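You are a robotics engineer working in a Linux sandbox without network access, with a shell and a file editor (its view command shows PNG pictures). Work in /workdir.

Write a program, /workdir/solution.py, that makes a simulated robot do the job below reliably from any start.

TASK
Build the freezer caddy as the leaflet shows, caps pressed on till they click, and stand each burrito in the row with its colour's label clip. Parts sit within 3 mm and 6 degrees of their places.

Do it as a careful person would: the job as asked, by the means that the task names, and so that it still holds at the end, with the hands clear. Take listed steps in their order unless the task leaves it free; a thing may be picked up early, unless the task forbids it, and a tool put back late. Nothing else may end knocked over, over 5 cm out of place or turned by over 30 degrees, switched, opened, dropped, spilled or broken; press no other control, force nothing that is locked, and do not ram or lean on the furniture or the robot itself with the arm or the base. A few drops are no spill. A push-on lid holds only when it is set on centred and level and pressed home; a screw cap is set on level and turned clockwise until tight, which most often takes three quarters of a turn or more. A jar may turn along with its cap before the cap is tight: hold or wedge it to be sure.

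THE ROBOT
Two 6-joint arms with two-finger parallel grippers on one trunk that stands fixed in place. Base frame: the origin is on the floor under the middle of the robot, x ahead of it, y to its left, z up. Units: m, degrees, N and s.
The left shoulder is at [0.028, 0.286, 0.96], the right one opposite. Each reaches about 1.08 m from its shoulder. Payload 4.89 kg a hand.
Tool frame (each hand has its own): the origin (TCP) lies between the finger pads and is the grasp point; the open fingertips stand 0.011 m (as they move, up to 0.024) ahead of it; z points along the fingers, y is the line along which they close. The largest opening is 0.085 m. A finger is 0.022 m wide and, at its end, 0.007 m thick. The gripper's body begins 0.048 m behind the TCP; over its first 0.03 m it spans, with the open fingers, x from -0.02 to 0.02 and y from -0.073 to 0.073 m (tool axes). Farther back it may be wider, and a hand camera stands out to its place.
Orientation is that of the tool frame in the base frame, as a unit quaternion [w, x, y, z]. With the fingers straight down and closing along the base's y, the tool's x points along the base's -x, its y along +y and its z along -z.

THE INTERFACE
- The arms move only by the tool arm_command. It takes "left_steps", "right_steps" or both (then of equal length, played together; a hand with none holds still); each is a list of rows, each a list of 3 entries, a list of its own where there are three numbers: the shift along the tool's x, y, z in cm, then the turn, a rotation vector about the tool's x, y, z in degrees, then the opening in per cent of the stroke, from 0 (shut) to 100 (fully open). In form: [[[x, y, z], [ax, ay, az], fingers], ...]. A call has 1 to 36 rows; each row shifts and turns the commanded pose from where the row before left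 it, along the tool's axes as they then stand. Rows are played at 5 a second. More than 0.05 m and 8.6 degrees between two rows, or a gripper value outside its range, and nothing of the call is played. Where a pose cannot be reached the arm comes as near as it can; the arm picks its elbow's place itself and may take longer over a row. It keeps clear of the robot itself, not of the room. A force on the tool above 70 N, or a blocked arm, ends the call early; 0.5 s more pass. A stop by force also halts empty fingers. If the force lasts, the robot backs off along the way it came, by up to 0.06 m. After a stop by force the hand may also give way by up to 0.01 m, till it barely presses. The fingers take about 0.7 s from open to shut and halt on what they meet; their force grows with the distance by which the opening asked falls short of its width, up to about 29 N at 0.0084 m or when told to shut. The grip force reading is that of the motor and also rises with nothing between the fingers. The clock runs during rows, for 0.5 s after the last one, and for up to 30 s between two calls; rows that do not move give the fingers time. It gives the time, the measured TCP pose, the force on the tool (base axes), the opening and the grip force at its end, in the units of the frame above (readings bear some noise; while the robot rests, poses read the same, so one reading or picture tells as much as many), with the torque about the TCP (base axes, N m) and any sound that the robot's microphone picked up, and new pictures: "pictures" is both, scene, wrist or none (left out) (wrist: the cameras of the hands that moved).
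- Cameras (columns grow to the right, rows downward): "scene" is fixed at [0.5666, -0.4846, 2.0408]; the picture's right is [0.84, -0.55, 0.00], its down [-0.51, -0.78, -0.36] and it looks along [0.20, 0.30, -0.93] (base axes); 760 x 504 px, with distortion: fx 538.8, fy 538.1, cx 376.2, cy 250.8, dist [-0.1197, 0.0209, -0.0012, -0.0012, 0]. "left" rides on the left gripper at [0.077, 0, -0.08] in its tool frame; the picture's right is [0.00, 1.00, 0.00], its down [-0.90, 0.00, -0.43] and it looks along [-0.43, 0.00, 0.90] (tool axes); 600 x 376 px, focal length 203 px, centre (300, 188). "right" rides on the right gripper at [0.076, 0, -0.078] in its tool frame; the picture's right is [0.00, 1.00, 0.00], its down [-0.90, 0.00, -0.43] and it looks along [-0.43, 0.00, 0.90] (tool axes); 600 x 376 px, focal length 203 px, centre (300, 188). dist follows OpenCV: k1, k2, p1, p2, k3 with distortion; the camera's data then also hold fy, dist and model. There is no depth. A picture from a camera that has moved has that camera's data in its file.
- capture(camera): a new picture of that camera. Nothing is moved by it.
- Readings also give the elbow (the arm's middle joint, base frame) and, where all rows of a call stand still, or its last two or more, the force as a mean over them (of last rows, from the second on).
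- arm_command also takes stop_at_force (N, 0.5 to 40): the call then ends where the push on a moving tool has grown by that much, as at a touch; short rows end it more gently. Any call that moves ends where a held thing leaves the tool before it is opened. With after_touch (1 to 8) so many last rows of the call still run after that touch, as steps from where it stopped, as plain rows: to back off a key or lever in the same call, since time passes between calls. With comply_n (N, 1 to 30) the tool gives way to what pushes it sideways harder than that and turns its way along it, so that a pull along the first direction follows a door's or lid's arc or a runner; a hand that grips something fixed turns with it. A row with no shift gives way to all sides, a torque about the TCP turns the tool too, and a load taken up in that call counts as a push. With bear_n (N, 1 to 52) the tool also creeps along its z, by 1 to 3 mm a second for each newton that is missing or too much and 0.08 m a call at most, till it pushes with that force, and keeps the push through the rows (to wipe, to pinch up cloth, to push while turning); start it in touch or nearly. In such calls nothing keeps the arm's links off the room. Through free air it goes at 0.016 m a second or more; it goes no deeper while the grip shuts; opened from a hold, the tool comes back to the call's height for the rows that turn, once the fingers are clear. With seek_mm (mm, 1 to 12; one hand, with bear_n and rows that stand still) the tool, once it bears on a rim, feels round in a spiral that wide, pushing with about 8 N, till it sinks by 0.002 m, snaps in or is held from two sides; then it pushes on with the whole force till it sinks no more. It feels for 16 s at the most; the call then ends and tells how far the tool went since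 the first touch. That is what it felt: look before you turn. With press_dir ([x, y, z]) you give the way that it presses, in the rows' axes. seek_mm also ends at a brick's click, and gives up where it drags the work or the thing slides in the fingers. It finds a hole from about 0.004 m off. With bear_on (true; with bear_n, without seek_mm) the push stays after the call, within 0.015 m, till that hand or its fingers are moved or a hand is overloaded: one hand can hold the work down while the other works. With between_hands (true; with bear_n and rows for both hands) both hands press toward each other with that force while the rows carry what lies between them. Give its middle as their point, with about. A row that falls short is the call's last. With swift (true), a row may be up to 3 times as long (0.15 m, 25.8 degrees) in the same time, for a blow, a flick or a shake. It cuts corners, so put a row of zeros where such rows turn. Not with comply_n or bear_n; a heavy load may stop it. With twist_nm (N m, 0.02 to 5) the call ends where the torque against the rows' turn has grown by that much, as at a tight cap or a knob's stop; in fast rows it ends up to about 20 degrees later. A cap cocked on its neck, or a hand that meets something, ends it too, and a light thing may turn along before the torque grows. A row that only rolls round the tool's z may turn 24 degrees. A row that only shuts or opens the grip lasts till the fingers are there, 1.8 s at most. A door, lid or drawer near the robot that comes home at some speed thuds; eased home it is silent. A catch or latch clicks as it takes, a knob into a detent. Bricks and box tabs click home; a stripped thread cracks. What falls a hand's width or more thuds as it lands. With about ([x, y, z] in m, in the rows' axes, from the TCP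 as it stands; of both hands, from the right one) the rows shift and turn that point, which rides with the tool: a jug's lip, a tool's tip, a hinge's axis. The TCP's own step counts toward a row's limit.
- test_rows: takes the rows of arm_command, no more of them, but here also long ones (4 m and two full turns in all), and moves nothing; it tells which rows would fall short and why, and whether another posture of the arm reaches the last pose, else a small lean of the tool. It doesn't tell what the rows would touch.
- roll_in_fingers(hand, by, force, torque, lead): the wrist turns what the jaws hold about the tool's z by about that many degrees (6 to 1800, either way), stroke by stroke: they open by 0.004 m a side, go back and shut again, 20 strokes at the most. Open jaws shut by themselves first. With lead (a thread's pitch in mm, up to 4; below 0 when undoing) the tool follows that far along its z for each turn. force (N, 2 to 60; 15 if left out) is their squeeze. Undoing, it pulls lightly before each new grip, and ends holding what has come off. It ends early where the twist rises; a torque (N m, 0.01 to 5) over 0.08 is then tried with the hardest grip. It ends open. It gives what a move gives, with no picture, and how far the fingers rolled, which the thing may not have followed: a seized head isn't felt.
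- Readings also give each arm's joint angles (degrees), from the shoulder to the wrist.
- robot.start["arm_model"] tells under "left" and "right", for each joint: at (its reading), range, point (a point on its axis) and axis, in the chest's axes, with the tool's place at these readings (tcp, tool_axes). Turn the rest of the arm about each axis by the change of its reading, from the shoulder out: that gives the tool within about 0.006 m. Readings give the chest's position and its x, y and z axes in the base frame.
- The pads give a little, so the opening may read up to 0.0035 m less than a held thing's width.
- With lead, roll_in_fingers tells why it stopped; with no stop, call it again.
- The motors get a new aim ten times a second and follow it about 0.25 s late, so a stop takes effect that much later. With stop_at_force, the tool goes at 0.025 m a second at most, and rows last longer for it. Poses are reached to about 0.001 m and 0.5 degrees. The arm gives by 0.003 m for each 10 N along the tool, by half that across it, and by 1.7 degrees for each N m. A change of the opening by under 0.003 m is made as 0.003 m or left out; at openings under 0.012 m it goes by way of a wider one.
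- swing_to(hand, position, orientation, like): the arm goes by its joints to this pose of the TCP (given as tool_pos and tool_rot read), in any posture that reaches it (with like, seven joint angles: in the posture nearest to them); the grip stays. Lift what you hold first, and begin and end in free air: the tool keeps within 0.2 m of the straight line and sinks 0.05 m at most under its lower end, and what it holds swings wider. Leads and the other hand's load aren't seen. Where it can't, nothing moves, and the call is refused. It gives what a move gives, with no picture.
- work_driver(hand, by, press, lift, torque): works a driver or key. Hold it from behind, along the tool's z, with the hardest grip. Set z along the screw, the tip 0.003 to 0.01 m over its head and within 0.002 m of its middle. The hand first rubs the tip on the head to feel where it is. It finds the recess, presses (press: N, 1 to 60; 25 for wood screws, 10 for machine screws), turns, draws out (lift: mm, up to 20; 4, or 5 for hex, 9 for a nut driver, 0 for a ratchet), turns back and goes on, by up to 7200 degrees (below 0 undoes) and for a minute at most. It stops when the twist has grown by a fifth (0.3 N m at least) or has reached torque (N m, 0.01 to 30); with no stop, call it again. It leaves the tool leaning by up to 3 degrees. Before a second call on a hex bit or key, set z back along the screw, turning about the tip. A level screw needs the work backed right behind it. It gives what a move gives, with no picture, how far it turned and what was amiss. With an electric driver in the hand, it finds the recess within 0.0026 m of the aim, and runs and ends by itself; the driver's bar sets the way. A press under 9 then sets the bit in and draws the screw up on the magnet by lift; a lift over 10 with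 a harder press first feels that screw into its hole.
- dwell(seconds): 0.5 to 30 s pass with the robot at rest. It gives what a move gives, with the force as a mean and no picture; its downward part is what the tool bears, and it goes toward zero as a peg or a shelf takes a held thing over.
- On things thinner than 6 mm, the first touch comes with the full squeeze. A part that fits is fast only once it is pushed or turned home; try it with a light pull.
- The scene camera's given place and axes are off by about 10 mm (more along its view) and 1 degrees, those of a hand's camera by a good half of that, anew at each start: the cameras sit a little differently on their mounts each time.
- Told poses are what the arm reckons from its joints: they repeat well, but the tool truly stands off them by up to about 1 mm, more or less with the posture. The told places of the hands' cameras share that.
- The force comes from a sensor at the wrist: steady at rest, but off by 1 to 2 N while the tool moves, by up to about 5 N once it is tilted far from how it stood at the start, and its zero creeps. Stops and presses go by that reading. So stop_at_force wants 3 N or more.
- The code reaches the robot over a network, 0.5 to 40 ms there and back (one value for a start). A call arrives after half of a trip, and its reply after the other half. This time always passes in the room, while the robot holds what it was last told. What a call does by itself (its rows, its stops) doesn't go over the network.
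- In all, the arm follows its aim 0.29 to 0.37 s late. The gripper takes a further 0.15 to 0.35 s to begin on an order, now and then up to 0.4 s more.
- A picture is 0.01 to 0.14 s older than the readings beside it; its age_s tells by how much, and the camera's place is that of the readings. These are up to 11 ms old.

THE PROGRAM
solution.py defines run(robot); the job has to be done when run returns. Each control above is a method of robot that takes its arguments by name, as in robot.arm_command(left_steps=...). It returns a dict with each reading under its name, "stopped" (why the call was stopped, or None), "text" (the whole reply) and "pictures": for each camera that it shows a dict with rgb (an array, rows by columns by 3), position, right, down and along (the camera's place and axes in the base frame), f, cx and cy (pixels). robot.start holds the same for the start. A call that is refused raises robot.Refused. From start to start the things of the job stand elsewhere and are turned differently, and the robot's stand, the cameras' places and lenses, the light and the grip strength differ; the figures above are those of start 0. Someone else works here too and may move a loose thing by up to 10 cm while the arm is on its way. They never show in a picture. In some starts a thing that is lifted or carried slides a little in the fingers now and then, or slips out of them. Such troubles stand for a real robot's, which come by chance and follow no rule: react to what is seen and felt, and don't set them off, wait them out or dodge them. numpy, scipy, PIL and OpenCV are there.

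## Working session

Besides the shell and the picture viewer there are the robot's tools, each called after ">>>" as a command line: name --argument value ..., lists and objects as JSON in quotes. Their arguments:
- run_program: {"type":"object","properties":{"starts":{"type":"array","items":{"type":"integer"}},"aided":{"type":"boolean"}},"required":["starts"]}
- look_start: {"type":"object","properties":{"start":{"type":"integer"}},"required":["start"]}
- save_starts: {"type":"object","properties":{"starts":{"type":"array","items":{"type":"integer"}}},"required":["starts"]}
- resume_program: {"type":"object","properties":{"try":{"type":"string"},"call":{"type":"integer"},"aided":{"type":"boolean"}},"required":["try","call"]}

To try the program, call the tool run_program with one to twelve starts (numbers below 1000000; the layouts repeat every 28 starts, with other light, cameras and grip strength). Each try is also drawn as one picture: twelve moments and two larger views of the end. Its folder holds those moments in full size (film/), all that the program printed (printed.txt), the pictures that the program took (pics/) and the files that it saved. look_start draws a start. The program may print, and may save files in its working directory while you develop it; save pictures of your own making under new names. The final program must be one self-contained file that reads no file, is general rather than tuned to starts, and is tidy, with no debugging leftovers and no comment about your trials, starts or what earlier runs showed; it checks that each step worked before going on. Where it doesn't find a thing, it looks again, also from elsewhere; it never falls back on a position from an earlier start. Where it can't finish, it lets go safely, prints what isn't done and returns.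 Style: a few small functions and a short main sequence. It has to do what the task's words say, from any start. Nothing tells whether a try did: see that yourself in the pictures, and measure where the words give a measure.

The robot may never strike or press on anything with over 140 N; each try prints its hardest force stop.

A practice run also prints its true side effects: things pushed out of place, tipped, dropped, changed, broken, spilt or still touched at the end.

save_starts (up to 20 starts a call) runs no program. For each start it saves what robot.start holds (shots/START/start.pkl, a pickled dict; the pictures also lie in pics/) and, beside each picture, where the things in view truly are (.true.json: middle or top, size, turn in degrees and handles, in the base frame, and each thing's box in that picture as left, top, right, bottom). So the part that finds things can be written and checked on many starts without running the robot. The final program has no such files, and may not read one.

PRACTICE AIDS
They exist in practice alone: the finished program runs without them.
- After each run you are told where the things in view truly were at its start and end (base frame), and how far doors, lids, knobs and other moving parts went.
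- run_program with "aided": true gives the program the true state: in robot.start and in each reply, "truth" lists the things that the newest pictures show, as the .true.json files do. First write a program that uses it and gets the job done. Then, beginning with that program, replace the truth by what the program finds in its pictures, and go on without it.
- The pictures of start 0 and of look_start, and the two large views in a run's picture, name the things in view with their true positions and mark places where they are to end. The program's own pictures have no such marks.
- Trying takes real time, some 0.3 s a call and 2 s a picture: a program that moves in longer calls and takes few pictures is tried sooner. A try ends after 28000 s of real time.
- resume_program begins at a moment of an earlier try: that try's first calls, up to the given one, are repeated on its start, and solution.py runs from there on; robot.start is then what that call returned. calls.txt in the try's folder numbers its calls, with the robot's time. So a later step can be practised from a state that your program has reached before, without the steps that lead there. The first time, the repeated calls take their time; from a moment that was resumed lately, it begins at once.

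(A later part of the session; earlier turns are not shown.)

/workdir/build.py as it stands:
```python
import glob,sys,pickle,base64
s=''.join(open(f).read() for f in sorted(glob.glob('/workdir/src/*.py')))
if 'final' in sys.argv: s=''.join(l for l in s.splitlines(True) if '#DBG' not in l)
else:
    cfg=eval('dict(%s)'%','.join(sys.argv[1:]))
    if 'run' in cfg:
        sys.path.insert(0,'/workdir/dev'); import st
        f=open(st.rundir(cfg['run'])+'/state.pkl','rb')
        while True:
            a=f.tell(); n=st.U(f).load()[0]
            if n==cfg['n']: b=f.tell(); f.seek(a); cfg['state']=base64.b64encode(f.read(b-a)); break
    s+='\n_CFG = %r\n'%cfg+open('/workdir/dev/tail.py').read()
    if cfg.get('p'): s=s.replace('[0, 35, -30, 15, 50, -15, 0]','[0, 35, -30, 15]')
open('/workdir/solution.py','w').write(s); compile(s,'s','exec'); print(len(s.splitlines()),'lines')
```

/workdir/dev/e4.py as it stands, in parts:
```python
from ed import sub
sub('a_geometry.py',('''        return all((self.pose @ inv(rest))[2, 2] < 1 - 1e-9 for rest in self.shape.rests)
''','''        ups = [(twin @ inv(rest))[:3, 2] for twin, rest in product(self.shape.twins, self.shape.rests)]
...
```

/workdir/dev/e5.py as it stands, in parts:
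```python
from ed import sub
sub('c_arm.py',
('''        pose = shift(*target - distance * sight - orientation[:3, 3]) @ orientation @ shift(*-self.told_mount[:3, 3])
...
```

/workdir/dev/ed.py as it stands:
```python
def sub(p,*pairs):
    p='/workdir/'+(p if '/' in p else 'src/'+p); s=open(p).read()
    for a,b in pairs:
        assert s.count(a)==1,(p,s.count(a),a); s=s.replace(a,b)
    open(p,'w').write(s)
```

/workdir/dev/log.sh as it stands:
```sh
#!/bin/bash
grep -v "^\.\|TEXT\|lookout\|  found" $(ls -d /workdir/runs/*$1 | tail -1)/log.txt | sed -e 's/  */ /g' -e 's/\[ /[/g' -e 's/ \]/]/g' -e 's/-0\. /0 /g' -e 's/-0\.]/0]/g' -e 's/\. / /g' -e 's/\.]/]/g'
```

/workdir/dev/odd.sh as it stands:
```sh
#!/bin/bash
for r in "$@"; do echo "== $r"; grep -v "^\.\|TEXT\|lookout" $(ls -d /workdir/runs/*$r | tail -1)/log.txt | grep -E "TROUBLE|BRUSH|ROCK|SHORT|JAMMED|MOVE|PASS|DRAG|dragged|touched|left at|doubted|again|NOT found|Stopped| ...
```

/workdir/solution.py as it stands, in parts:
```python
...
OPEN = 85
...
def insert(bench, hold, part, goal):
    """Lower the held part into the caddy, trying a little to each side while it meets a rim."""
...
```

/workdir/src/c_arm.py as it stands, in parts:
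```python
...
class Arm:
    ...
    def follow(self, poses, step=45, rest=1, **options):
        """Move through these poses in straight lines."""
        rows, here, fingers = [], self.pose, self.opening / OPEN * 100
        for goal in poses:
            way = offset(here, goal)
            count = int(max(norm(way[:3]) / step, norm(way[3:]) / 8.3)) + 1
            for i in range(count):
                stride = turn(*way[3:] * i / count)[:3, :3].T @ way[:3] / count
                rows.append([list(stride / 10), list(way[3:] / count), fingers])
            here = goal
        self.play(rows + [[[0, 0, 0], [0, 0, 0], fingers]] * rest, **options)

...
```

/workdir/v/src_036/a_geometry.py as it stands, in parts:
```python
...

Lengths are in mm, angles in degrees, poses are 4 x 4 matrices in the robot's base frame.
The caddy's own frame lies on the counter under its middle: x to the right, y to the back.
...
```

```bash
cd /workdir && dev/log.sh 039_start146 | grep -B6 -A14 "SHORT" | cut -c1-200; dev/log.sh 039_start146 | grep -B7 -A3 "ROCK" | cut -c1-170 | head -30
```

```text
 gripped 41.6 [-0.3 -0.2 0 0.3 0 0] [-1.4 1.9 -0.1]
 inspect @383 0.77 0.73 [0 -0.3 -0.5 0 0 0] [0.1 0.1 -1.4 0.1 0.2 0] 
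 lowered (0, 0) False [-0.8 0.1 0.3 -0.1 -0.1 -0.2] [-0.1 -1 -1.6] 41.6
 inspect @392 0.72 0.86 [0.6 -0.2 -0.2 0 0 0.1] [2.1 0.3 0 1.2 0.8 0] 
red burrito @393 t1000 (-348 212 21 up+y yaw -22) [L c14 t30 r0 e30 s67 o52 g(-9 33)] [L c29 t60 r0 e98 s-6 o52 g(-9 33)]
 before grasp 0.43 [-1.1 0 1.7 0 1 0]
 SHORT [0.7 0.2 -35.5 0.2 -0.2 -0.1] [16 59 32 11 -28 68] [17 60 26 11 -28 67] [-0.5 0.3 0.4]
TROUBLE the left arm did not arrive: stopped in row 11 (left hand): the force on the tool changed by as much as was asked; the commanded pose now lies on the row's line, as far along as the tool got @
 caddy 0.73 [-23.6 14.4 -0.9 0 0 -89.1] [-0.6 -5.8 0.9 0 0 -0.9]
red burrito @431 t1116 (-349 203 21 up+y yaw -11) [L c27 t53 r0 e49 s66 o52 g(-6 36)] [L c14 t37 r0 e86 s-8 o52 g(-6 36)]
 before grasp 0.72 [-1.7 0 0.1 0 3.6 0]
 before grasp 0.69 [0.5 0 0.2 0 0.7 0]
 gripped 41.6 [-0.1 -1.1 0.8 0.1 -0.2 -0.5] [-1.5 0 0.5]
 (reconsidered) False 0.75 0.54
 inspect @446 0.76 0.69 [-0.2 0.1 0.4 0 0 -0.2] [-2.8 0.6 -1.9 1.8 -2.2 1.1] 
 lowered (0, 0) True [-0.9 1.8 0.6 0.1 -0.4 0.2] [0.4 -0.6 0.7] 41.6
 inspect @453 0.72 0.83 [0.4 -0.1 0.2 0 0 0] [0.3 0.9 -0.1 1 1.2 0] 
green burrito @454 t1193 (394 -124 21 up+y yaw -4) [R c26 t53 r-0 e32 s-36 o52 g(-6 43)] [R c20 t37 r0 e69 s-5 o52 g(-6 43)]
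 before grasp 0.75 [-0.8 0 1.5 0 1 0]
 before grasp 0.77 [-0.1 0 -0.3 0 0 0]
 gripped 42.1 [-0.1 -0.2 0 -0.2 -0.3 0] [-0.4 -2.8 -1.9]
 lowered (0, 0.0) True [-0.8 0.7 0.2 -0.2 0 -0.1] [0.6 0 0.6] 3.9
 inspect @61 0.61 0.97 [0.5 0.3 0.3 0 0 -0.4] [0 -0.1 -0.4 -0.6 0 0] 
side panel @62 t196 (-226 27 38 up+z yaw -0) [L c3 t0 r0 e67 s-65 o21 g(-0 26)] [L c10 t0 r0 e39 s-48 o21 g(-0 26)]
 before grasp 1.0 [-0.3 -0.9 0 0 0 -0.3]
 before grasp 1.0 [0.1 0.3 0 0 0 0.1]
 gripped 3.9 [-1.4 0.1 0.3 0.5 0.3 0] [1.2 1 -0.3]
 inspect @75 0.68 0.92 [0.6 -0.2 -0.2 0 0 -0.2] [-1.3 0.2 0.3 0 0 -0.1] 
 ROCK at [0.6 -0.4 -46.2 0.1 0 -0.1]
 lowered (0, 0.0) True [0.2 -0.4 0.5 0.1 0.3 0] [-0.1 0.7 1] 3.9
 inspect @85 0.72 1.0 [-0.4 -0.7 0.1 0 0 -0.6] [0.6 -0.4 0.1 -0.8 0 0.4] 
end panel @86 t245 (-226 -122 38 up+z yaw -0) [R c7 t0 r0 e51 s72 o21 g(-12 26)] [R c3 t0 r0 e44 s4 o21 g(-12 26)]
--
 lowered (0, 0.0) True [-0.9 0 -0.8 0.1 -0.1 -0.4] [0 0 0.5] 3.9
 inspect @163 0.75 0.81 [0.4 0.4 -0.5 0 0 0] [0.6 0.2 0.3 -0.1 -0.1 0] 
short divider @164 t438 (225 -22 38 up+z yaw 0) [R c7 t0 r0 e46 s-76 o21 g(-12 26)] [R c4 t0 r0 e41 s1 o21 g(-12 26)]
 before grasp 0.83 [2.9 -0.3 0 0 0 -0.1]
 before grasp 0.92 [-3 -0.2 0 0 0 -0.1]
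 gripped 3.9 [-0.1 -0.4 -0.2 0 0.2 -0.1] [-0.6 0.3 0.1]
 inspect @174 0.73 0.79 [-0.7 -0.2 0 0 0 0.1] [-0.2 -0.2 -0.2 0 -0.1 0] 
 ROCK at [-0.8 -0.2 -28.6 0.1 -0.2 -0.1]
 lowered (0, 0.0) True [0 -0.7 -0.6 -0.1 -0.1 -0.2] [-0.1 -0.4 1.3] 3.9
 inspect @182 0.72 0.85 [0.4 -1.4 0.2 0 0 -0.4] [-0.9 0 0 0 0.1 0.4] 
long divider @183 t488 (225 28 38 up+z yaw 0) [R c14 t15 r0 e28 s-80 o21 g(-3 26)] [R c10 t15 r0 e40 s93 o21 g(-3 26)]
```

>>> run_program --starts '[155,156,157,158,159]'

```text
start 155: the program ran to its end; ended at 1281 s after 505 calls; force stops 0; side effects: none; picture: runs/040_start155/film.png
truly, at the start (base frame, m): caddy base middle [0.81, -0.026, 0.951], turned -72.0 degrees; side panel middle [0.723, 0.182, 0.948], turned -72.0 degrees; end panel middle [0.627, 0.152, 0.948], turned -72.0 degrees; short divider middle [0.813, -0.261, 0.948], turned -72.0 degrees; side panel middle [0.77, 0.198, 0.948], turned -72.0 degrees; end panel middle [0.675, 0.167, 0.948], turned -72.0 degrees; short divider middle [0.86, -0.246, 0.948], turned -72.0 degrees; long divider middle [0.908, -0.231, 0.948], turned -72.0 degrees; label clip middle [0.728, -0.133, 0.915], turned 105.0 degrees; frozen burrito middle [0.573, 0.313, 0.931], turned 14.0 degrees; frozen burrito middle [0.646, 0.336, 0.931], turned 19.0 degrees; frozen burrito middle [0.809, 0.373, 0.931], turned -8.0 degrees; label clip middle [0.743, -0.356, 0.927], turned -73.0 degrees; frozen burrito middle [0.815, -0.447, 0.931], turned 11.0 degrees; frozen burrito middle [0.887, -0.416, 0.931], turned -161.0 degrees; frozen burrito middle [1.072, -0.333, 0.931], turned -129.0 degrees
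truly, at the end (base frame, m): caddy base middle [0.81, -0.026, 0.951], turned -72.0 degrees; side panel middle [0.863, -0.008, 0.952], turned -72.0 degrees; end panel middle [0.836, -0.106, 0.952], turned -162.0 degrees; short divider middle [0.801, 0.0, 0.952], turned 18.0 degrees; side panel middle [0.756, -0.043, 0.952], turned -72.0 degrees; end panel middle [0.784, 0.054, 0.952], turned 18.0 degrees; short divider middle [0.819, -0.053, 0.952], turned 18.0 degrees; long divider middle [0.81, -0.027, 0.952], turned 108.0 degrees; label clip middle [0.756, -0.043, 0.983], turned 108.0 degrees; frozen burrito middle [0.766, 0.019, 0.977], turned -27.0 degrees; frozen burrito middle [0.784, -0.035, 0.977], turned -26.0 degrees; frozen burrito middle [0.8, -0.088, 0.977], turned 19.0 degrees; label clip middle [0.864, -0.01, 0.983], turned -72.0 degrees; frozen burrito middle [0.821, 0.036, 0.977], turned 18.0 degrees; frozen burrito middle [0.837, -0.017, 0.977], turned 63.0 degrees; frozen burrito middle [0.854, -0.069, 0.977], turned 64.0 degrees
END calls 505 time 1280.5 cpu 133 MB 548 longest 26

start 156: the program ran to its end; ended at 1333 s after 500 calls; force stops 0; side effects: none; picture: runs/040_start156/film.png
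truly, at the start (base frame, m): caddy base middle [0.846, -0.061, 0.951], turned -72.0 degrees; side panel middle [0.758, 0.147, 0.948], turned -72.0 degrees; end panel middle [0.663, 0.117, 0.948], turned -72.0 degrees; short divider middle [0.848, -0.297, 0.948], turned -72.0 degrees; side panel middle [0.806, 0.162, 0.948], turned -72.0 degrees; end panel middle [0.71, 0.132, 0.948], turned -72.0 degrees; short divider middle [0.896, -0.281, 0.948], turned -72.0 degrees; long divider middle [0.943, -0.266, 0.948], turned -72.0 degrees; label clip middle [0.978, -0.19, 0.927], turned -126.0 degrees; frozen burrito middle [0.609, 0.283, 0.931], turned 25.0 degrees; frozen burrito middle [0.681, 0.301, 0.931], turned 19.0 degrees; frozen burrito middle [0.852, 0.377, 0.931], turned 21.0 degrees; label clip middle [0.785, -0.211, 0.927], turned -47.0 degrees; frozen burrito middle [0.85, -0.474, 0.931], turned 13.0 degrees; frozen burrito middle [0.923, -0.451, 0.931], turned -161.0 degrees; frozen burrito middle [1.061, -0.371, 0.931], turned -170.0 degrees
truly, at the end (base frame, m): caddy base middle [0.844, -0.057, 0.951], turned -73.0 degrees; side panel middle [0.898, -0.04, 0.952], turned -73.0 degrees; end panel middle [0.819, 0.024, 0.952], turned -163.0 degrees; short divider middle [0.836, -0.03, 0.952], turned 17.0 degrees; side panel middle [0.791, -0.073, 0.952], turned -73.0 degrees; end panel middle [0.869, -0.137, 0.952], turned -163.0 degrees; short divider middle [0.852, -0.083, 0.952], turned 17.0 degrees; long divider middle [0.844, -0.056, 0.952], turned 107.0 degrees; label clip middle [0.79, -0.072, 0.983], turned 107.0 degrees; frozen burrito middle [0.819, -0.066, 0.977], turned -28.0 degrees; frozen burrito middle [0.83, -0.118, 0.977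], turned 18.0 degrees; frozen burrito middle [0.803, -0.013, 0.977], turned -28.0 degrees; label clip middle [0.898, -0.041, 0.983], turned 107.0 degrees; frozen burrito middle [0.869, -0.046, 0.977], turned 62.0 degrees; frozen burrito middle [0.857, 0.006, 0.977], turned 17.0 degrees; frozen burrito middle [0.886, -0.101, 0.977], turned -28.0 degrees
END calls 500 time 1333.4 cpu 153 MB 535 longest 29

start 157: the program ran to its end; ended at 1212 s after 480 calls; force stops 0; side effects: none; picture: runs/040_start157/film.png
truly, at the start (base frame, m): caddy base middle [0.775, 0.08, 0.951], turned -72.0 degrees; side panel middle [0.687, 0.288, 0.948], turned -72.0 degrees; end panel middle [0.592, 0.258, 0.948], turned -72.0 degrees; short divider middle [0.777, -0.155, 0.948], turned -72.0 degrees; side panel middle [0.735, 0.304, 0.948], turned -72.0 degrees; end panel middle [0.64, 0.273, 0.948], turned -72.0 degrees; short divider middle [0.825, -0.14, 0.948], turned -72.0 degrees; long divider middle [0.872, -0.125, 0.948], turned -72.0 degrees; label clip middle [0.946, -0.049, 0.927], turned -58.0 degrees; frozen burrito middle [0.538, 0.419, 0.931], turned 14.0 degrees; frozen burrito middle [0.611, 0.442, 0.931], turned 19.0 degrees; frozen burrito middle [0.749, 0.463, 0.931], turned 29.0 degrees; label clip middle [0.68, -0.195, 0.915], turned -86.0 degrees; frozen burrito middle [0.78, -0.333, 0.931], turned 13.0 degrees; frozen burrito middle [0.852, -0.31, 0.931], turned -161.0 degrees; frozen burrito middle [0.963, -0.248, 0.931], turned -173.0 degrees
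truly, at the end (base frame, m): caddy base middle [0.774, 0.08, 0.951], turned -72.0 degrees; side panel middle [0.828, 0.098, 0.952], turned -72.0 degrees; end panel middle [0.799, 0.001, 0.952], turned -162.0 degrees; short divider middle [0.766, 0.107, 0.952], turned 18.0 degrees; side panel middle [0.721, 0.063, 0.952], turned -72.0 degrees; end panel middle [0.748, 0.161, 0.952], turned 18.0 degrees; short divider middle [0.783, 0.054, 0.952], turned 18.0 degrees; long divider middle [0.774, 0.081, 0.952], turned -72.0 degrees; label clip middle [0.72, 0.064, 0.983], turned -73.0 degrees; frozen burrito middle [0.765, 0.018, 0.977], turned 18.0 degrees; frozen burrito middle [0.731, 0.124, 0.977], turned -42.0 degrees; frozen burrito middle [0.748, 0.073, 0.977], turned -27.0 degrees; label clip middle [0.828, 0.097, 0.983], turned -72.0 degrees; frozen burrito middle [0.788, 0.142, 0.977], turned 33.0 degrees; frozen burrito middle [0.801, 0.089, 0.977], turned 63.0 degrees; frozen burrito middle [0.818, 0.036, 0.977], turned 44.0 degrees
END calls 480 time 1212.0 cpu 129 MB 514 longest 26

start 158: the program ran to its end; ended at 1291 s after 488 calls; force stops 0; side effects: none; picture: runs/040_start158/film.png
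truly, at the start (base frame, m): caddy base middle [0.843, 0.005, 0.951], turned -69.0 degrees; side panel middle [0.758, 0.218, 0.948], turned -72.0 degrees; end panel middle [0.663, 0.187, 0.948], turned -72.0 degrees; short divider middle [0.848, -0.226, 0.948], turned -72.0 degrees; side panel middle [0.806, 0.233, 0.948], turned -72.0 degrees; end panel middle [0.71, 0.203, 0.948], turned -72.0 degrees; short divider middle [0.896, -0.211, 0.948], turned -72.0 degrees; long divider middle [0.943, -0.195, 0.948], turned -72.0 degrees; label clip middle [0.714, -0.147, 0.927], turned -82.0 degrees; frozen burrito middle [0.62, 0.326, 0.931], turned 15.0 degrees; frozen burrito middle [0.681, 0.372, 0.931], turned 19.0 degrees; frozen burrito middle [0.891, 0.366, 0.931], turned -7.0 degrees; label clip middle [0.771, -0.323, 0.915], turned -152.0 degrees; frozen burrito middle [0.859, -0.423, 0.931], turned 12.0 degrees; frozen burrito middle [0.923, -0.38, 0.931], turned -161.0 degrees; frozen burrito middle [1.039, -0.314, 0.931], turned -147.0 degrees
truly, at the end (base frame, m): caddy base middle [0.84, 0.004, 0.951], turned -68.0 degrees; side panel middle [0.892, 0.026, 0.952], turned -68.0 degrees; end panel middle [0.872, -0.074, 0.952], turned -158.0 degrees; short divider middle [0.83, 0.03, 0.952], turned 22.0 degrees; side panel middle [0.788, -0.017, 0.952], turned -68.0 degrees; end panel middle [0.809, 0.082, 0.952], turned 22.0 degrees; short divider middle [0.851, -0.022, 0.952], turned 22.0 degrees; long divider middle [0.84, 0.003, 0.952], turned 112.0 degrees; label clip middle [0.788, -0.018, 0.983], turned 112.0 degrees; frozen burrito middle [0.835, -0.058, 0.977], turned 22.0 degrees; frozen burrito middle [0.817, -0.007, 0.977], turned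 -22.0 degrees; frozen burrito middle [0.793, 0.044, 0.977], turned -23.0 degrees; label clip middle [0.893, 0.026, 0.983], turned -68.0 degrees; frozen burrito middle [0.866, 0.017, 0.977], turned 67.0 degrees; frozen burrito middle [0.847, 0.067, 0.977], turned 22.0 degrees; frozen burrito middle [0.886, -0.036, 0.977], turned 51.0 degrees
END calls 488 time 1291.1 cpu 124 MB 528 longest 26

start 159: the program ran to its end; ended at 1392 s after 499 calls; force stops 0; side effects: none; picture: runs/040_start159/film.png
truly, at the start (base frame, m): caddy base middle [0.846, 0.08, 0.951], turned -72.0 degrees; side panel middle [0.758, 0.288, 0.948], turned -72.0 degrees; end panel middle [0.663, 0.258, 0.948], turned -72.0 degrees; short divider middle [0.848, -0.155, 0.948], turned -72.0 degrees; side panel middle [0.806, 0.304, 0.948], turned -72.0 degrees; end panel middle [0.71, 0.273, 0.948], turned -72.0 degrees; short divider middle [0.896, -0.14, 0.948], turned -72.0 degrees; long divider middle [0.943, -0.125, 0.948], turned -72.0 degrees; label clip middle [0.728, -0.089, 0.927], turned 6.0 degrees; frozen burrito middle [0.613, 0.401, 0.931], turned 8.0 degrees; frozen burrito middle [0.681, 0.442, 0.931], turned 19.0 degrees; frozen burrito middle [0.767, 0.479, 0.931], turned 32.0 degrees; label clip middle [0.703, -0.03, 0.927], turned 176.0 degrees; frozen burrito middle [0.857, -0.344, 0.931], turned 14.0 degrees; frozen burrito middle [0.923, -0.31, 0.931], turned -161.0 degrees; frozen burrito middle [1.051, -0.287, 0.931], turned -149.0 degrees
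truly, at the end (base frame, m): caddy base middle [0.845, 0.081, 0.951], turned -71.0 degrees; side panel middle [0.898, 0.099, 0.952], turned -71.0 degrees; end panel middle [0.819, 0.161, 0.952], turned 19.0 degrees; short divider middle [0.836, 0.107, 0.952], turned 19.0 degrees; side panel middle [0.792, 0.063, 0.952], turned -71.0 degrees; end panel middle [0.872, 0.001, 0.952], turned 19.0 degrees; short divider middle [0.853, 0.054, 0.952], turned 19.0 degrees; long divider middle [0.845, 0.081, 0.952], turned -71.0 degrees; label clip middle [0.791, 0.063, 0.983], turned -71.0 degrees; frozen burrito middle [0.819, 0.069, 0.977], turned -27.0 degrees; frozen burrito middle [0.801, 0.123, 0.977], turned -26.0 degrees; frozen burrito middle [0.839, 0.02, 0.977], turned 19.0 degrees; label clip middle [0.898, 0.099, 0.983], turned 109.0 degrees; frozen burrito middle [0.857, 0.143, 0.977], turned 20.0 degrees; frozen burrito middle [0.872, 0.09, 0.977], turned 64.0 degrees; frozen burrito middle [0.887, 0.039, 0.977], turned 62.0 degrees
END calls 499 time 1392.0 cpu 158 MB 505 longest 25
```

```bash
cd /workdir && cp -r src v/src_040 && N=30 W=130 dev/odd.sh 040_start155 040_start156 040_start157 040_start158 040_start159 | grep -v "left at\|^MOVE"; for r in runs/039_* runs/040_*; do echo $r snaps $(grep -c "lowered.*snap" $r/log.txt) $(grep -h HEARD $r/log.txt | xargs); done
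python - <<'EOF'
import cv2,glob,numpy as np
ims=[]
for r in sorted(glob.glob('/workdir/runs/039_*')+glob.glob('/workdir/runs/040_*')):
    f=sorted(glob.glob(r+'/film/*.png'))[-1]; im=cv2.imread(f)
    b,g,rr=[im[...,i].astype(int) for i in range(3)]
    m=((g-rr>25)&(g-b>20)).astype('u1'); m=cv2.blur(m.astype('f4'),(41,41)); y,x=np.unravel_index(m.argmax(),m.shape)
    pad=cv2.copyMakeBorder(im,80,80,80,80,cv2.BORDER_CONSTANT); c=cv2.resize(pad[y+20:y+160,x+10:x+150],None,fx=2.2,fy=2.2,interpolation=cv2.INTER_CUBIC)
    cv2.putText(c,r.split('start')[1],(5,20),0,.7,(0,255,255),2); ims.append(c)
cv2.imwrite('/workdir/v/ends.png',np.vstack([np.hstack(ims[:5]),np.hstack(ims[5:10])]))
EOF
```

```text
== 040_start155
 ROCK at [-9.8 -0.1 -38.9 -0.1 0.3 0.1]
 JAMMED (0, 0.0) True [-10 0.5 -35 -0.3 0.7 -0.2] [0.6 0.4 -1.4] 4.0
 ROCK at [-11.2 0.2 -38.1 0.1 -0.7 -0]
 JAMMED (2, 0.0) True [-11 0.1 -37.6 -0.1 -0.4 -0.3] [1.1 0.5 0.3] 4.0
== 040_start156
 ROCK at [-12 -0.4 -53.1 -0.2 0 0.4]
 JAMMED (0, 0.0) True [-4.1 -0.2 -22.3 -0.2 -0.1 -0] [0 0.8 -2] 4.0
 ROCK at [-13.1 0.4 -57.6 0 0.1 0.2]
 JAMMED (2, 0.0) True [-2.3 0.2 -7.7 0 -0.5 0.3] [0.4 0.8 -2.9] 4.0
 ROCK at [-13.5 0.2 -55.1 -0.2 0.3 0.2]
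 JAMMED (-2, 0.0) True [-5.2 0.3 -23.4 -0.2 -0.1 -0.2] [-0.1 0.9 -1.5] 4.0
 ROCK at [-9.6 -0.2 -37.9 -0.1 -0.2 0.1]
== 040_start157
== 040_start158
 ROCK at [-4.1 -0.4 -14.3 0.2 0.2 0]
PASS long divider @165 (229 21 38 up+z yaw -3) [R c78 t45 r0 e21 s102 o27 g(-17 23)] [R c277 t39 r-0 e28 s-96 o27 g(-17 23)] [L c2
== 040_start159
 ROCK at [-0.8 0.4 -19.3 0.1 0.2 -0.2]
 ROCK at [-15.7 -0.4 -32.9 0.1 0 -0.1]
TROUBLE the red burrito is not where it was @348
 F red burrito 0.68 @381 (-406 54 21 up+y yaw -178) 
 F red burrito 0.69 @395 (-407 54 21 up+y yaw -178) 
runs/039_start139 snaps 4
runs/039_start145 snaps 4
runs/039_start146 snaps 4
runs/039_start147 snaps 4
runs/039_start154 snaps 4
runs/040_start155 snaps 4
runs/040_start156 snaps 4
runs/040_start157 snaps 4
runs/040_start158 snaps 4
runs/040_start159 snaps 4
```

View /workdir/v/ends.png

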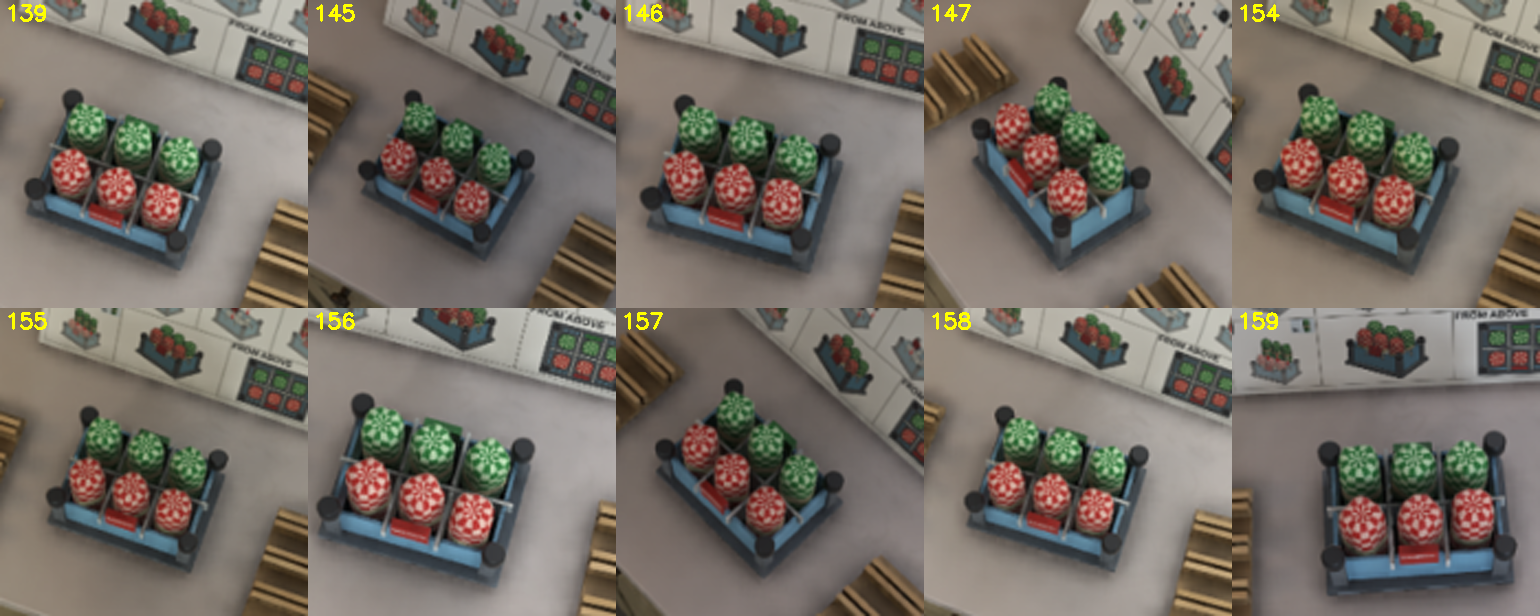

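```bash
cd /workdir && for r in 040_start155 040_start156; do echo == $r; dev/log.sh $r | grep -B6 -A4 "ROCK" | grep -v "before grasp" | cut -c1-150; done; grep -h "ROCK" -B8 runs/03[479]_*/log.txt runs/040*/log.txt | grep -E "^(side|end|short|long)" | awk '{print $1,$2,$5,$6,$7}' | sort | uniq -c | awk '{print $2,$3}' | sort | uniq -c
```

```text
== 040_start155
long divider @173 t462 (232 32 38 up+z yaw 0) [R c14 t15 r0 e28 s-80 o21 g(-3 26)] [R c12 t15 r0 e39 s94 o21 g(-3 26)]
 gripped 4.0 [0.1 -0.3 -0.2 0 -0.2 0.1] [-0.5 -0.6 -0.1]
 inspect @187 0.69 0.52 [-0.2 0 -0.2 0 0 0.1] [-0.1 0 0.9 0 0 0] 
 ROCK at [-9.8 -0.1 -38.9 -0.1 0.3 0.1]
 JAMMED (0, 0.0) True [-10 0.5 -35 -0.3 0.7 -0.2] [0.6 0.4 -1.4] 4.0
 (reconsidered) False 0.62 0.4
 inspect @196 0.63 0.88 [0.2 -0.2 0.2 0 0 0.1] [-13.2 0.1 1 -0.1 2.1 0.2] 
 ROCK at [-11.2 0.2 -38.1 0.1 -0.7 0]
 JAMMED (2, 0.0) True [-11 0.1 -37.6 -0.1 -0.4 -0.3] [1.1 0.5 0.3] 4.0
 inspect @205 0.64 0.83 [0.1 -0.1 0.1 0 0 0.1] [0.5 0 0.1 0 -0.3 0] 
 lowered (-2, 0.0) True [0.5 0.4 -0.6 -0.1 0 -0.3] [0.7 1.5 -0.1] 4.0
 inspect @214 0.66 0.81 [0.8 -0.3 0 0 0 0.1] [-0.6 0 0.1 0.1 0.2 0.1] 
== 040_start156
end panel @102 t308 (-223 -127 38 up+z yaw 0) [R c10 t15 r0 e58 s80 o21 g(-3 26)] [R c4 t15 r0 e49 s-4 o21 g(-3 26)]
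 gripped 4.0 [0.4 0 -0.5 -0.1 0 0.3] [0.3 0.3 0.6]
 (reconsidered) False 0.7 0.76
 inspect @115 0.7 0.9 [-0.7 -0.5 0.1 0 0 -0.4] [-0.8 0 0.7 -0.1 -2.2 -0.1] 
 ROCK at [-12 -0.4 -53.1 -0.2 0 0.4]
 JAMMED (0, 0.0) True [-4.1 -0.2 -22.3 -0.2 -0.1 0] [0 0.8 -2] 4.0
 inspect @124 0.66 0.86 [-0.2 -0.5 0.2 0 0 0.3] [0 -0.1 0.1 0 0 0] 
 ROCK at [-13.1 0.4 -57.6 0 0.1 0.2]
 JAMMED (2, 0.0) True [-2.3 0.2 -7.7 0 -0.5 0.3] [0.4 0.8 -2.9] 4.0
 inspect @132 0.64 0.83 [-0.9 1.3 0 0 0 -0.7] [0 0 0.2 0 0 0] 
 ROCK at [-13.5 0.2 -55.1 -0.2 0.3 0.2]
 JAMMED (-2, 0.0) True [-5.2 0.3 -23.4 -0.2 -0.1 -0.2] [-0.1 0.9 -1.5] 4.0
 inspect @140 0.64 0.84 [-0.8 -1 0 0 0 0.6] [0 -0.1 0 0 0 0] 
 ROCK at [-9.6 -0.2 -37.9 -0.1 -0.2 0.1]
 lowered (0, 1.5) True [-1 0.7 -1.2 0.2 -0.4 0.1] [-0.8 0.7 1.1] 4.0
 inspect @150 0.69 1.0 [-2.3 0.1 -0.1 0 0 -0.5] [0 0.1 0.1 -0.6 0.1 0.2] 
short divider @151 t425 (228 -77 38 up+z yaw -0) [R c7 t15 r0 e56 s-76 o21 g(-3 26)] [R c4 t15 r0 e52 s-1 o21 g(-3 26)]
      4 end panel
      1 long divider
      3 short divider
      4 side panel
```

```bash
cd /workdir && grep -l Traceback runs/03[3-9]*/log.txt runs/04*/log.txt; python - <<'EOF'
import sys
sys.path.insert(0,'/workdir/dev')
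from ed import sub
sub('a_geometry.py',('''Lengths are in mm, angles''','''The things on the counter are found by fitting their shapes to the pictures. Each of the leaflet's steps is then
planned, done by sight and touch, and checked. After any trouble the counter is looked over again from other places.

Lengths are in mm, angles'''))
sub('c_arm.py',('''        rows, here, fingers = [], self.pose, self.opening / OPEN * 100''','''        rows, here, percent = [], self.pose, self.opening / OPEN * 100'''),
('''list(way[3:] / count), fingers])''','''list(way[3:] / count), percent])'''),
('''[0, 0, 0], fingers]] * rest''','''[0, 0, 0], percent]] * rest'''))
EOF
python build.py final && python dev/lint.py; grep -n -i -E "print\(|open\(|pickle|truth|dbg|debug|start [0-9]|trial run" solution.py; cp solution.py v/final_1.py; md5sum solution.py
```

```text
1640 lines
unused ['_']
long fit 33
occupancy ['layer', 'layer']
long outline 28
1640 lines 155 functions
1639:        print(f"Stopped, as {trouble}. Not in place: {', '.join(shape.name for shape, _ in bench.missing())}.")
106ea64e87ae40a451260555806f504f  solution.py
```

>>> run_program --starts '[160,161,162,168,169]'

```text
start 160: the program ran to its end; ended at 1262 s after 475 calls; force stops 0; side effects: none; picture: runs/041_start160/film.png
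truly, at the start (base frame, m): caddy base middle [0.775, 0.151, 0.951], turned -72.0 degrees; side panel middle [0.687, 0.359, 0.948], turned -72.0 degrees; end panel middle [0.592, 0.329, 0.948], turned -72.0 degrees; short divider middle [0.777, -0.085, 0.948], turned -72.0 degrees; side panel middle [0.735, 0.375, 0.948], turned -72.0 degrees; end panel middle [0.64, 0.344, 0.948], turned -72.0 degrees; short divider middle [0.825, -0.069, 0.948], turned -72.0 degrees; long divider middle [0.872, -0.054, 0.948], turned -72.0 degrees; label clip middle [0.678, -0.036, 0.927], turned -74.0 degrees; frozen burrito middle [0.538, 0.49, 0.931], turned 14.0 degrees; frozen burrito middle [0.61, 0.513, 0.931], turned 19.0 degrees; frozen burrito middle [0.815, 0.583, 0.931], turned 1.0 degrees; label clip middle [0.987, -0.063, 0.927], turned 169.0 degrees; frozen burrito middle [0.78, -0.262, 0.931], turned 13.0 degrees; frozen burrito middle [0.852, -0.239, 0.931], turned -161.0 degrees; frozen burrito middle [0.963, -0.197, 0.931], turned -163.0 degrees
truly, at the end (base frame, m): caddy base middle [0.774, 0.152, 0.951], turned -72.0 degrees; side panel middle [0.828, 0.169, 0.952], turned -72.0 degrees; end panel middle [0.801, 0.072, 0.952], turned 18.0 degrees; short divider middle [0.766, 0.178, 0.952], turned 18.0 degrees; side panel middle [0.721, 0.135, 0.952], turned -72.0 degrees; end panel middle [0.749, 0.232, 0.952], turned 18.0 degrees; short divider middle [0.783, 0.125, 0.952], turned 18.0 degrees; long divider middle [0.775, 0.151, 0.952], turned -72.0 degrees; label clip middle [0.72, 0.135, 0.983], turned -72.0 degrees; frozen burrito middle [0.748, 0.143, 0.977], turned -27.0 degrees; frozen burrito middle [0.73, 0.195, 0.977], turned -42.0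 degrees; frozen burrito middle [0.761, 0.088, 0.977], turned 18.0 degrees; label clip middle [0.829, 0.168, 0.983], turned 108.0 degrees; frozen burrito middle [0.784, 0.215, 0.977], turned 33.0 degrees; frozen burrito middle [0.802, 0.163, 0.977], turned 50.0 degrees; frozen burrito middle [0.818, 0.109, 0.977], turned 62.0 degrees

start 161: the program ran to its end; ended at 1469 s after 537 calls; force stops 0; side effects: none; picture: runs/041_start161/film.png
truly, at the start (base frame, m): caddy base middle [0.81, -0.026, 0.951], turned -72.0 degrees; side panel middle [0.723, 0.182, 0.948], turned -72.0 degrees; end panel middle [0.627, 0.152, 0.948], turned -72.0 degrees; short divider middle [0.813, -0.261, 0.948], turned -72.0 degrees; side panel middle [0.77, 0.198, 0.948], turned -72.0 degrees; end panel middle [0.675, 0.167, 0.948], turned -72.0 degrees; short divider middle [0.86, -0.246, 0.948], turned -72.0 degrees; long divider middle [0.908, -0.231, 0.948], turned -72.0 degrees; label clip middle [0.849, -0.527, 0.927], turned -154.0 degrees; frozen burrito middle [0.573, 0.313, 0.931], turned 14.0 degrees; frozen burrito middle [0.631, 0.349, 0.931], turned 24.0 degrees; frozen burrito middle [0.856, 0.308, 0.931], turned 42.0 degrees; label clip middle [0.996, -0.223, 0.927], turned 137.0 degrees; frozen burrito middle [0.815, -0.439, 0.931], turned 13.0 degrees; frozen burrito middle [0.887, -0.416, 0.931], turned -161.0 degrees; frozen burrito middle [1.022, -0.343, 0.931], turned -149.0 degrees
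truly, at the end (base frame, m): caddy base middle [0.81, -0.026, 0.951], turned -73.0 degrees; side panel middle [0.864, -0.009, 0.952], turned -73.0 degrees; end panel middle [0.834, -0.106, 0.952], turned -163.0 degrees; short divider middle [0.801, 0.002, 0.952], turned 17.0 degrees; side panel middle [0.756, -0.042, 0.952], turned -73.0 degrees; end panel middle [0.785, 0.055, 0.952], turned 17.0 degrees; short divider middle [0.817, -0.052, 0.952], turned 17.0 degrees; long divider middle [0.809, -0.025, 0.952], turned 107.0 degrees; label clip middle [0.756, -0.041, 0.983], turned -73.0 degrees; frozen burrito middle [0.784, -0.034, 0.977], turned -28.0 degrees; frozen burrito middle [0.8, -0.087, 0.977], turned 17.0 degrees; frozen burrito middle [0.769, 0.019, 0.977], turned -43.0 degrees; label clip middle [0.864, -0.009, 0.983], turned 107.0 degrees; frozen burrito middle [0.823, 0.035, 0.977], turned 18.0 degrees; frozen burrito middle [0.837, -0.017, 0.977], turned 62.0 degrees; frozen burrito middle [0.85, -0.071, 0.977], turned 62.0 degrees

start 162: the program ran to its end; ended at 2077 s after 687 calls; force stops 0; side effects: none; picture: runs/041_start162/film.png
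truly, at the start (base frame, m): caddy base middle [0.81, 0.045, 0.951], turned -72.0 degrees; side panel middle [0.723, 0.253, 0.948], turned -72.0 degrees; end panel middle [0.627, 0.223, 0.948], turned -72.0 degrees; short divider middle [0.813, -0.191, 0.948], turned -72.0 degrees; side panel middle [0.77, 0.268, 0.948], turned -72.0 degrees; end panel middle [0.675, 0.238, 0.948], turned -72.0 degrees; short divider middle [0.86, -0.175, 0.948], turned -72.0 degrees; long divider middle [0.908, -0.16, 0.948], turned -72.0 degrees; label clip middle [0.932, -0.087, 0.915], turned -59.0 degrees; frozen burrito middle [0.573, 0.384, 0.931], turned 14.0 degrees; frozen burrito middle [0.646, 0.407, 0.931], turned 19.0 degrees; frozen burrito middle [0.808, 0.474, 0.931], turned 14.0 degrees; label clip middle [0.75, -0.234, 0.935], turned 99.0 degrees; frozen burrito middle [0.815, -0.368, 0.931], turned 13.0 degrees; frozen burrito middle [0.887, -0.345, 0.931], turned -161.0 degrees; frozen burrito middle [1.093, -0.285, 0.931], turned -143.0 degrees
truly, at the end (base frame, m): caddy base middle [0.81, 0.045, 0.951], turned -72.0 degrees; side panel middle [0.863, 0.063, 0.952], turned -72.0 degrees; end panel middle [0.836, -0.035, 0.952], turned -162.0 degrees; short divider middle [0.801, 0.072, 0.952], turned 18.0 degrees; side panel middle [0.756, 0.028, 0.952], turned -72.0 degrees; end panel middle [0.783, 0.125, 0.952], turned 18.0 degrees; short divider middle [0.819, 0.018, 0.952], turned 18.0 degrees; long divider middle [0.81, 0.045, 0.952], turned -72.0 degrees; label clip middle [0.756, 0.028, 0.983], turned -72.0 degrees; frozen burrito middle [0.8, -0.019, 0.977], turned 18.0 degrees; frozen burrito middle [0.766, 0.088, 0.977], turned -27.0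 degrees; frozen burrito middle [0.783, 0.035, 0.977], turned -26.0 degrees; label clip middle [0.863, 0.062, 0.983], turned 108.0 degrees; frozen burrito middle [0.82, 0.105, 0.977], turned 19.0 degrees; frozen burrito middle [0.837, 0.054, 0.977], turned 63.0 degrees; frozen burrito middle [0.855, 0.002, 0.977], turned 77.0 degrees

start 168: the program ran to its end; ended at 1506 s after 523 calls; force stops 0; side effects: none; picture: runs/041_start168/film.png
truly, at the start (base frame, m): caddy base middle [0.81, -0.026, 0.951], turned -72.0 degrees; side panel middle [0.723, 0.182, 0.948], turned -72.0 degrees; end panel middle [0.627, 0.152, 0.948], turned -72.0 degrees; short divider middle [0.82, -0.267, 0.948], turned -66.0 degrees; side panel middle [0.77, 0.198, 0.948], turned -72.0 degrees; end panel middle [0.675, 0.167, 0.948], turned -72.0 degrees; short divider middle [0.865, -0.246, 0.948], turned -66.0 degrees; long divider middle [0.911, -0.225, 0.948], turned -66.0 degrees; label clip middle [0.723, -0.158, 0.927], turned 28.0 degrees; frozen burrito middle [0.58, 0.289, 0.931], turned 14.0 degrees; frozen burrito middle [0.646, 0.336, 0.931], turned 19.0 degrees; frozen burrito middle [0.74, 0.394, 0.931], turned 41.0 degrees; label clip middle [0.723, -0.326, 0.927], turned -66.0 degrees; frozen burrito middle [0.82, -0.444, 0.931], turned 19.0 degrees; frozen burrito middle [0.887, -0.416, 0.931], turned -161.0 degrees; frozen burrito middle [1.077, -0.383, 0.931], turned 177.0 degrees
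truly, at the end (base frame, m): caddy base middle [0.812, -0.026, 0.951], turned -73.0 degrees; side panel middle [0.866, -0.009, 0.952], turned -73.0 degrees; end panel middle [0.836, -0.106, 0.952], turned -163.0 degrees; short divider middle [0.803, 0.002, 0.952], turned 17.0 degrees; side panel middle [0.758, -0.042, 0.952], turned -73.0 degrees; end panel middle [0.787, 0.055, 0.952], turned 17.0 degrees; short divider middle [0.82, -0.052, 0.952], turned 17.0 degrees; long divider middle [0.811, -0.025, 0.952], turned 107.0 degrees; label clip middle [0.758, -0.043, 0.983], turned 107.0 degrees; frozen burrito middle [0.784, -0.034, 0.977], turned -28.0 degrees; frozen burrito middle [0.768, 0.017, 0.977], turned -42.0 degrees; frozen burrito middle [0.802, -0.088, 0.977], turned 17.0 degrees; label clip middle [0.867, -0.01, 0.983], turned -73.0 degrees; frozen burrito middle [0.84, -0.017, 0.977], turned 46.0 degrees; frozen burrito middle [0.824, 0.038, 0.977], turned 17.0 degrees; frozen burrito middle [0.855, -0.071, 0.977], turned -28.0 degrees

start 169: the program ran to its end; ended at 1798 s after 579 calls; force stops 0; side effects: none; picture: runs/041_start169/film.png
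truly, at the start (base frame, m): caddy base middle [0.81, -0.026, 0.951], turned -72.0 degrees; side panel middle [0.723, 0.182, 0.948], turned -72.0 degrees; end panel middle [0.627, 0.152, 0.948], turned -72.0 degrees; short divider middle [0.813, -0.261, 0.948], turned -72.0 degrees; side panel middle [0.77, 0.198, 0.948], turned -72.0 degrees; end panel middle [0.675, 0.167, 0.948], turned -72.0 degrees; short divider middle [0.86, -0.246, 0.948], turned -72.0 degrees; long divider middle [0.908, -0.231, 0.948], turned -72.0 degrees; label clip middle [0.709, -0.204, 0.927], turned 148.0 degrees; frozen burrito middle [0.576, 0.314, 0.931], turned 18.0 degrees; frozen burrito middle [0.646, 0.336, 0.931], turned 19.0 degrees; frozen burrito middle [0.823, 0.411, 0.931], turned 13.0 degrees; label clip middle [1.03, -0.355, 0.927], turned -157.0 degrees; frozen burrito middle [0.815, -0.439, 0.931], turned 13.0 degrees; frozen burrito middle [0.887, -0.416, 0.931], turned -161.0 degrees; frozen burrito middle [0.96, -0.393, 0.931], turned -158.0 degrees
truly, at the end (base frame, m): caddy base middle [0.809, -0.027, 0.951], turned -73.0 degrees; side panel middle [0.863, -0.01, 0.952], turned -73.0 degrees; end panel middle [0.833, -0.107, 0.952], turned -163.0 degrees; short divider middle [0.801, 0.0, 0.952], turned 17.0 degrees; side panel middle [0.755, -0.043, 0.952], turned -73.0 degrees; end panel middle [0.784, 0.054, 0.952], turned 17.0 degrees; short divider middle [0.817, -0.054, 0.952], turned 17.0 degrees; long divider middle [0.809, -0.027, 0.952], turned 107.0 degrees; label clip middle [0.755, -0.044, 0.983], turned -73.0 degrees; frozen burrito middle [0.576, 0.314, 0.931], turned 18.0 degrees; frozen burrito middle [0.646, 0.336, 0.931], turned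 19.0 degrees; frozen burrito middle [0.823, 0.411, 0.931], turned 13.0 degrees; label clip middle [0.786, -0.291, 0.923], turned -68.0 degrees; frozen burrito middle [0.815, -0.439, 0.931], turned 13.0 degrees; frozen burrito middle [0.887, -0.416, 0.931], turned -161.0 degrees; frozen burrito middle [0.96, -0.393, 0.931], turned -158.0 degrees
Stopped, as the green clip is out of reach. Not in place: green clip, red burrito, red burrito, red burrito, green burrito, green burrito, green burrito.
```

```bash
cd /workdir; awk '$1>=285' runs/041_start169/calls.txt | awk '{printf "%s:%s%s ", $1, int($2), ($4=="capture"?"C":"")}' | cut -c1-1800; ls runs/041_start169/pics | wc -l
```

```text
285:730 286:731 287:736 288:741 289:742C 290:742C 291:745 292:746 293:750 294:752 295:754 296:754C 297:754C 298:763 299:767 300:767C 301:772 302:772C 303:773 304:775 305:776 306:780 307:783 308:784 309:787 310:787C 311:799 312:799C 313:804 314:804C 315:806 316:807 317:808 318:809 319:810 320:814 321:816 322:823 323:831 324:835 325:835C 326:839 327:839C 328:846 329:846C 330:853 331:855 332:855C 333:860 334:860C 335:866 336:866C 337:869 338:869C 339:875 340:883 341:887 342:887C 343:891 344:891C 345:898 346:898C 347:906 348:908 349:908C 350:915 351:915C 352:918 353:918C 354:922 355:922C 356:960 357:961 358:969 359:975 360:975C 361:979 362:979C 363:986 364:986C 365:994 366:1000 367:1006 368:1006C 369:1010 370:1010C 371:1018 372:1018C 373:1044 374:1052 375:1057 376:1057C 377:1061 378:1061C 379:1068 380:1068C 381:1076 382:1078 383:1078C 384:1082 385:1082C 386:1088 387:1088C 388:1091 389:1091C 390:1095 391:1103 392:1108 393:1108C 394:1112 395:1112C 396:1118 397:1118C 398:1125 399:1125C 400:1129 401:1129C 402:1132 403:1132C 404:1135 405:1135C 406:1165 407:1168 408:1176 409:1180 410:1180C 411:1184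 412:1184C 413:1191 414:1191C 415:1198 416:1198C 417:1203 418:1203C 419:1208 420:1208C 421:1212 422:1212C 423:1220 424:1221 425:1229 426:1234 427:1234C 428:1238 429:1238C 430:1244 431:1244C 432:1252 433:1255 434:1255C 435:1263 436:1263 437:1263C 438:1266 439:1266C 440:1270 441:1270C 442:1297 443:1298 444:1306 445:1311 446:1311C 447:1315 448:1315C 449:1322 450:1322C 451:1330 452:1331 453:1331C 454:1336 455:1336C 456:1342 457:1342C 458:1345 459:1345C 460:1350 461:1358 462:1362 463:1362C 464:1366 465:1366C 466:1373 467:1373C 468:1379 469:1380C 470:1386 471:1386C 472:1388 473:1389C 474:1392 475:1392C 476:1422 477:1423 478:1431 479:1435 480:1435C 481:1440 482:1440C 483:1446 484:1446C 485:145
400
```

View /workdir/runs/041_start169/film.png

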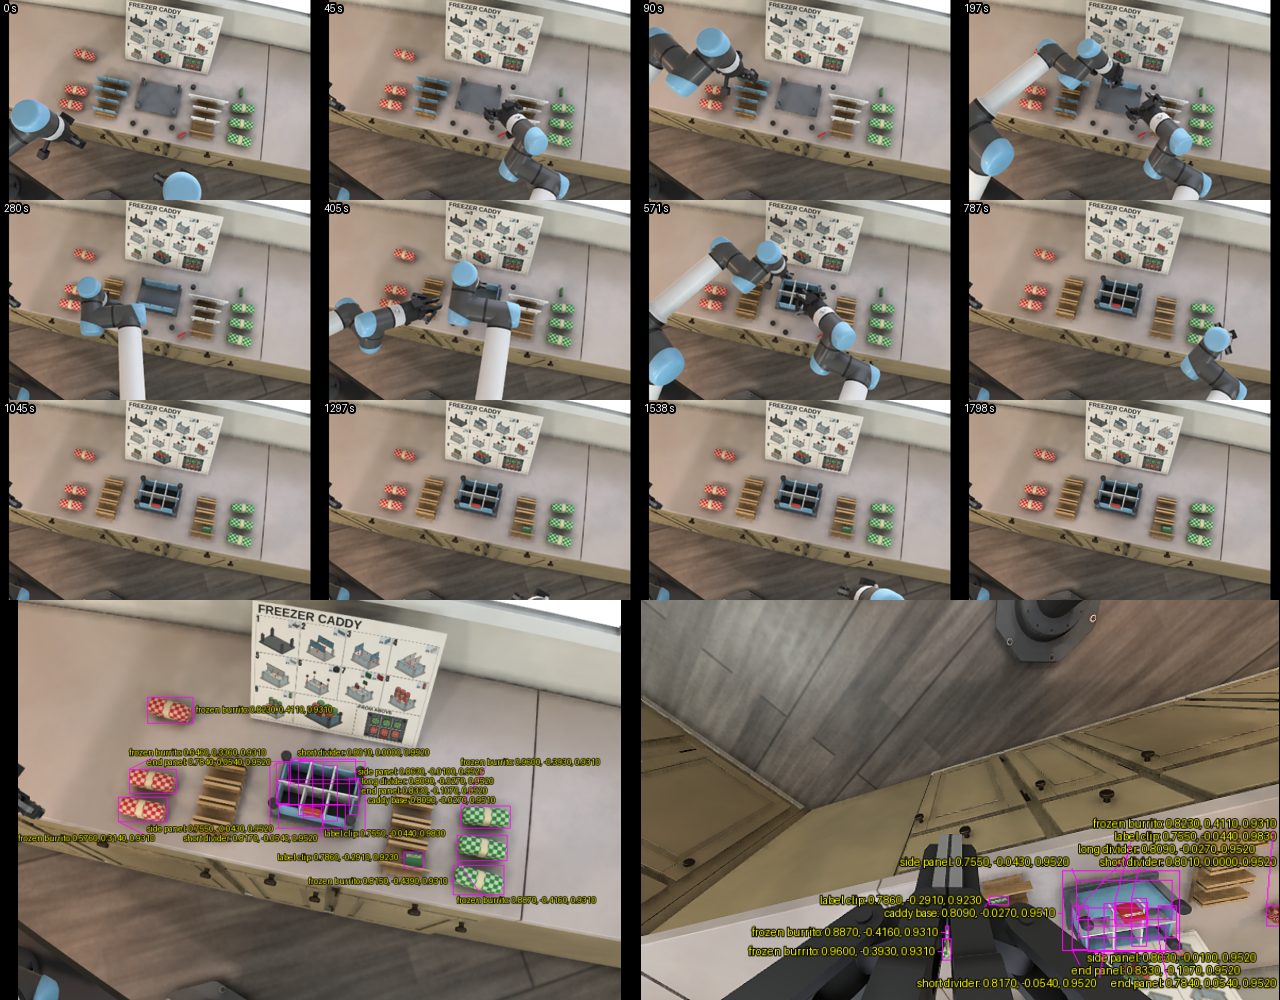

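```bash
cd /workdir && python build.py last=12
```

```text
1771 lines
```

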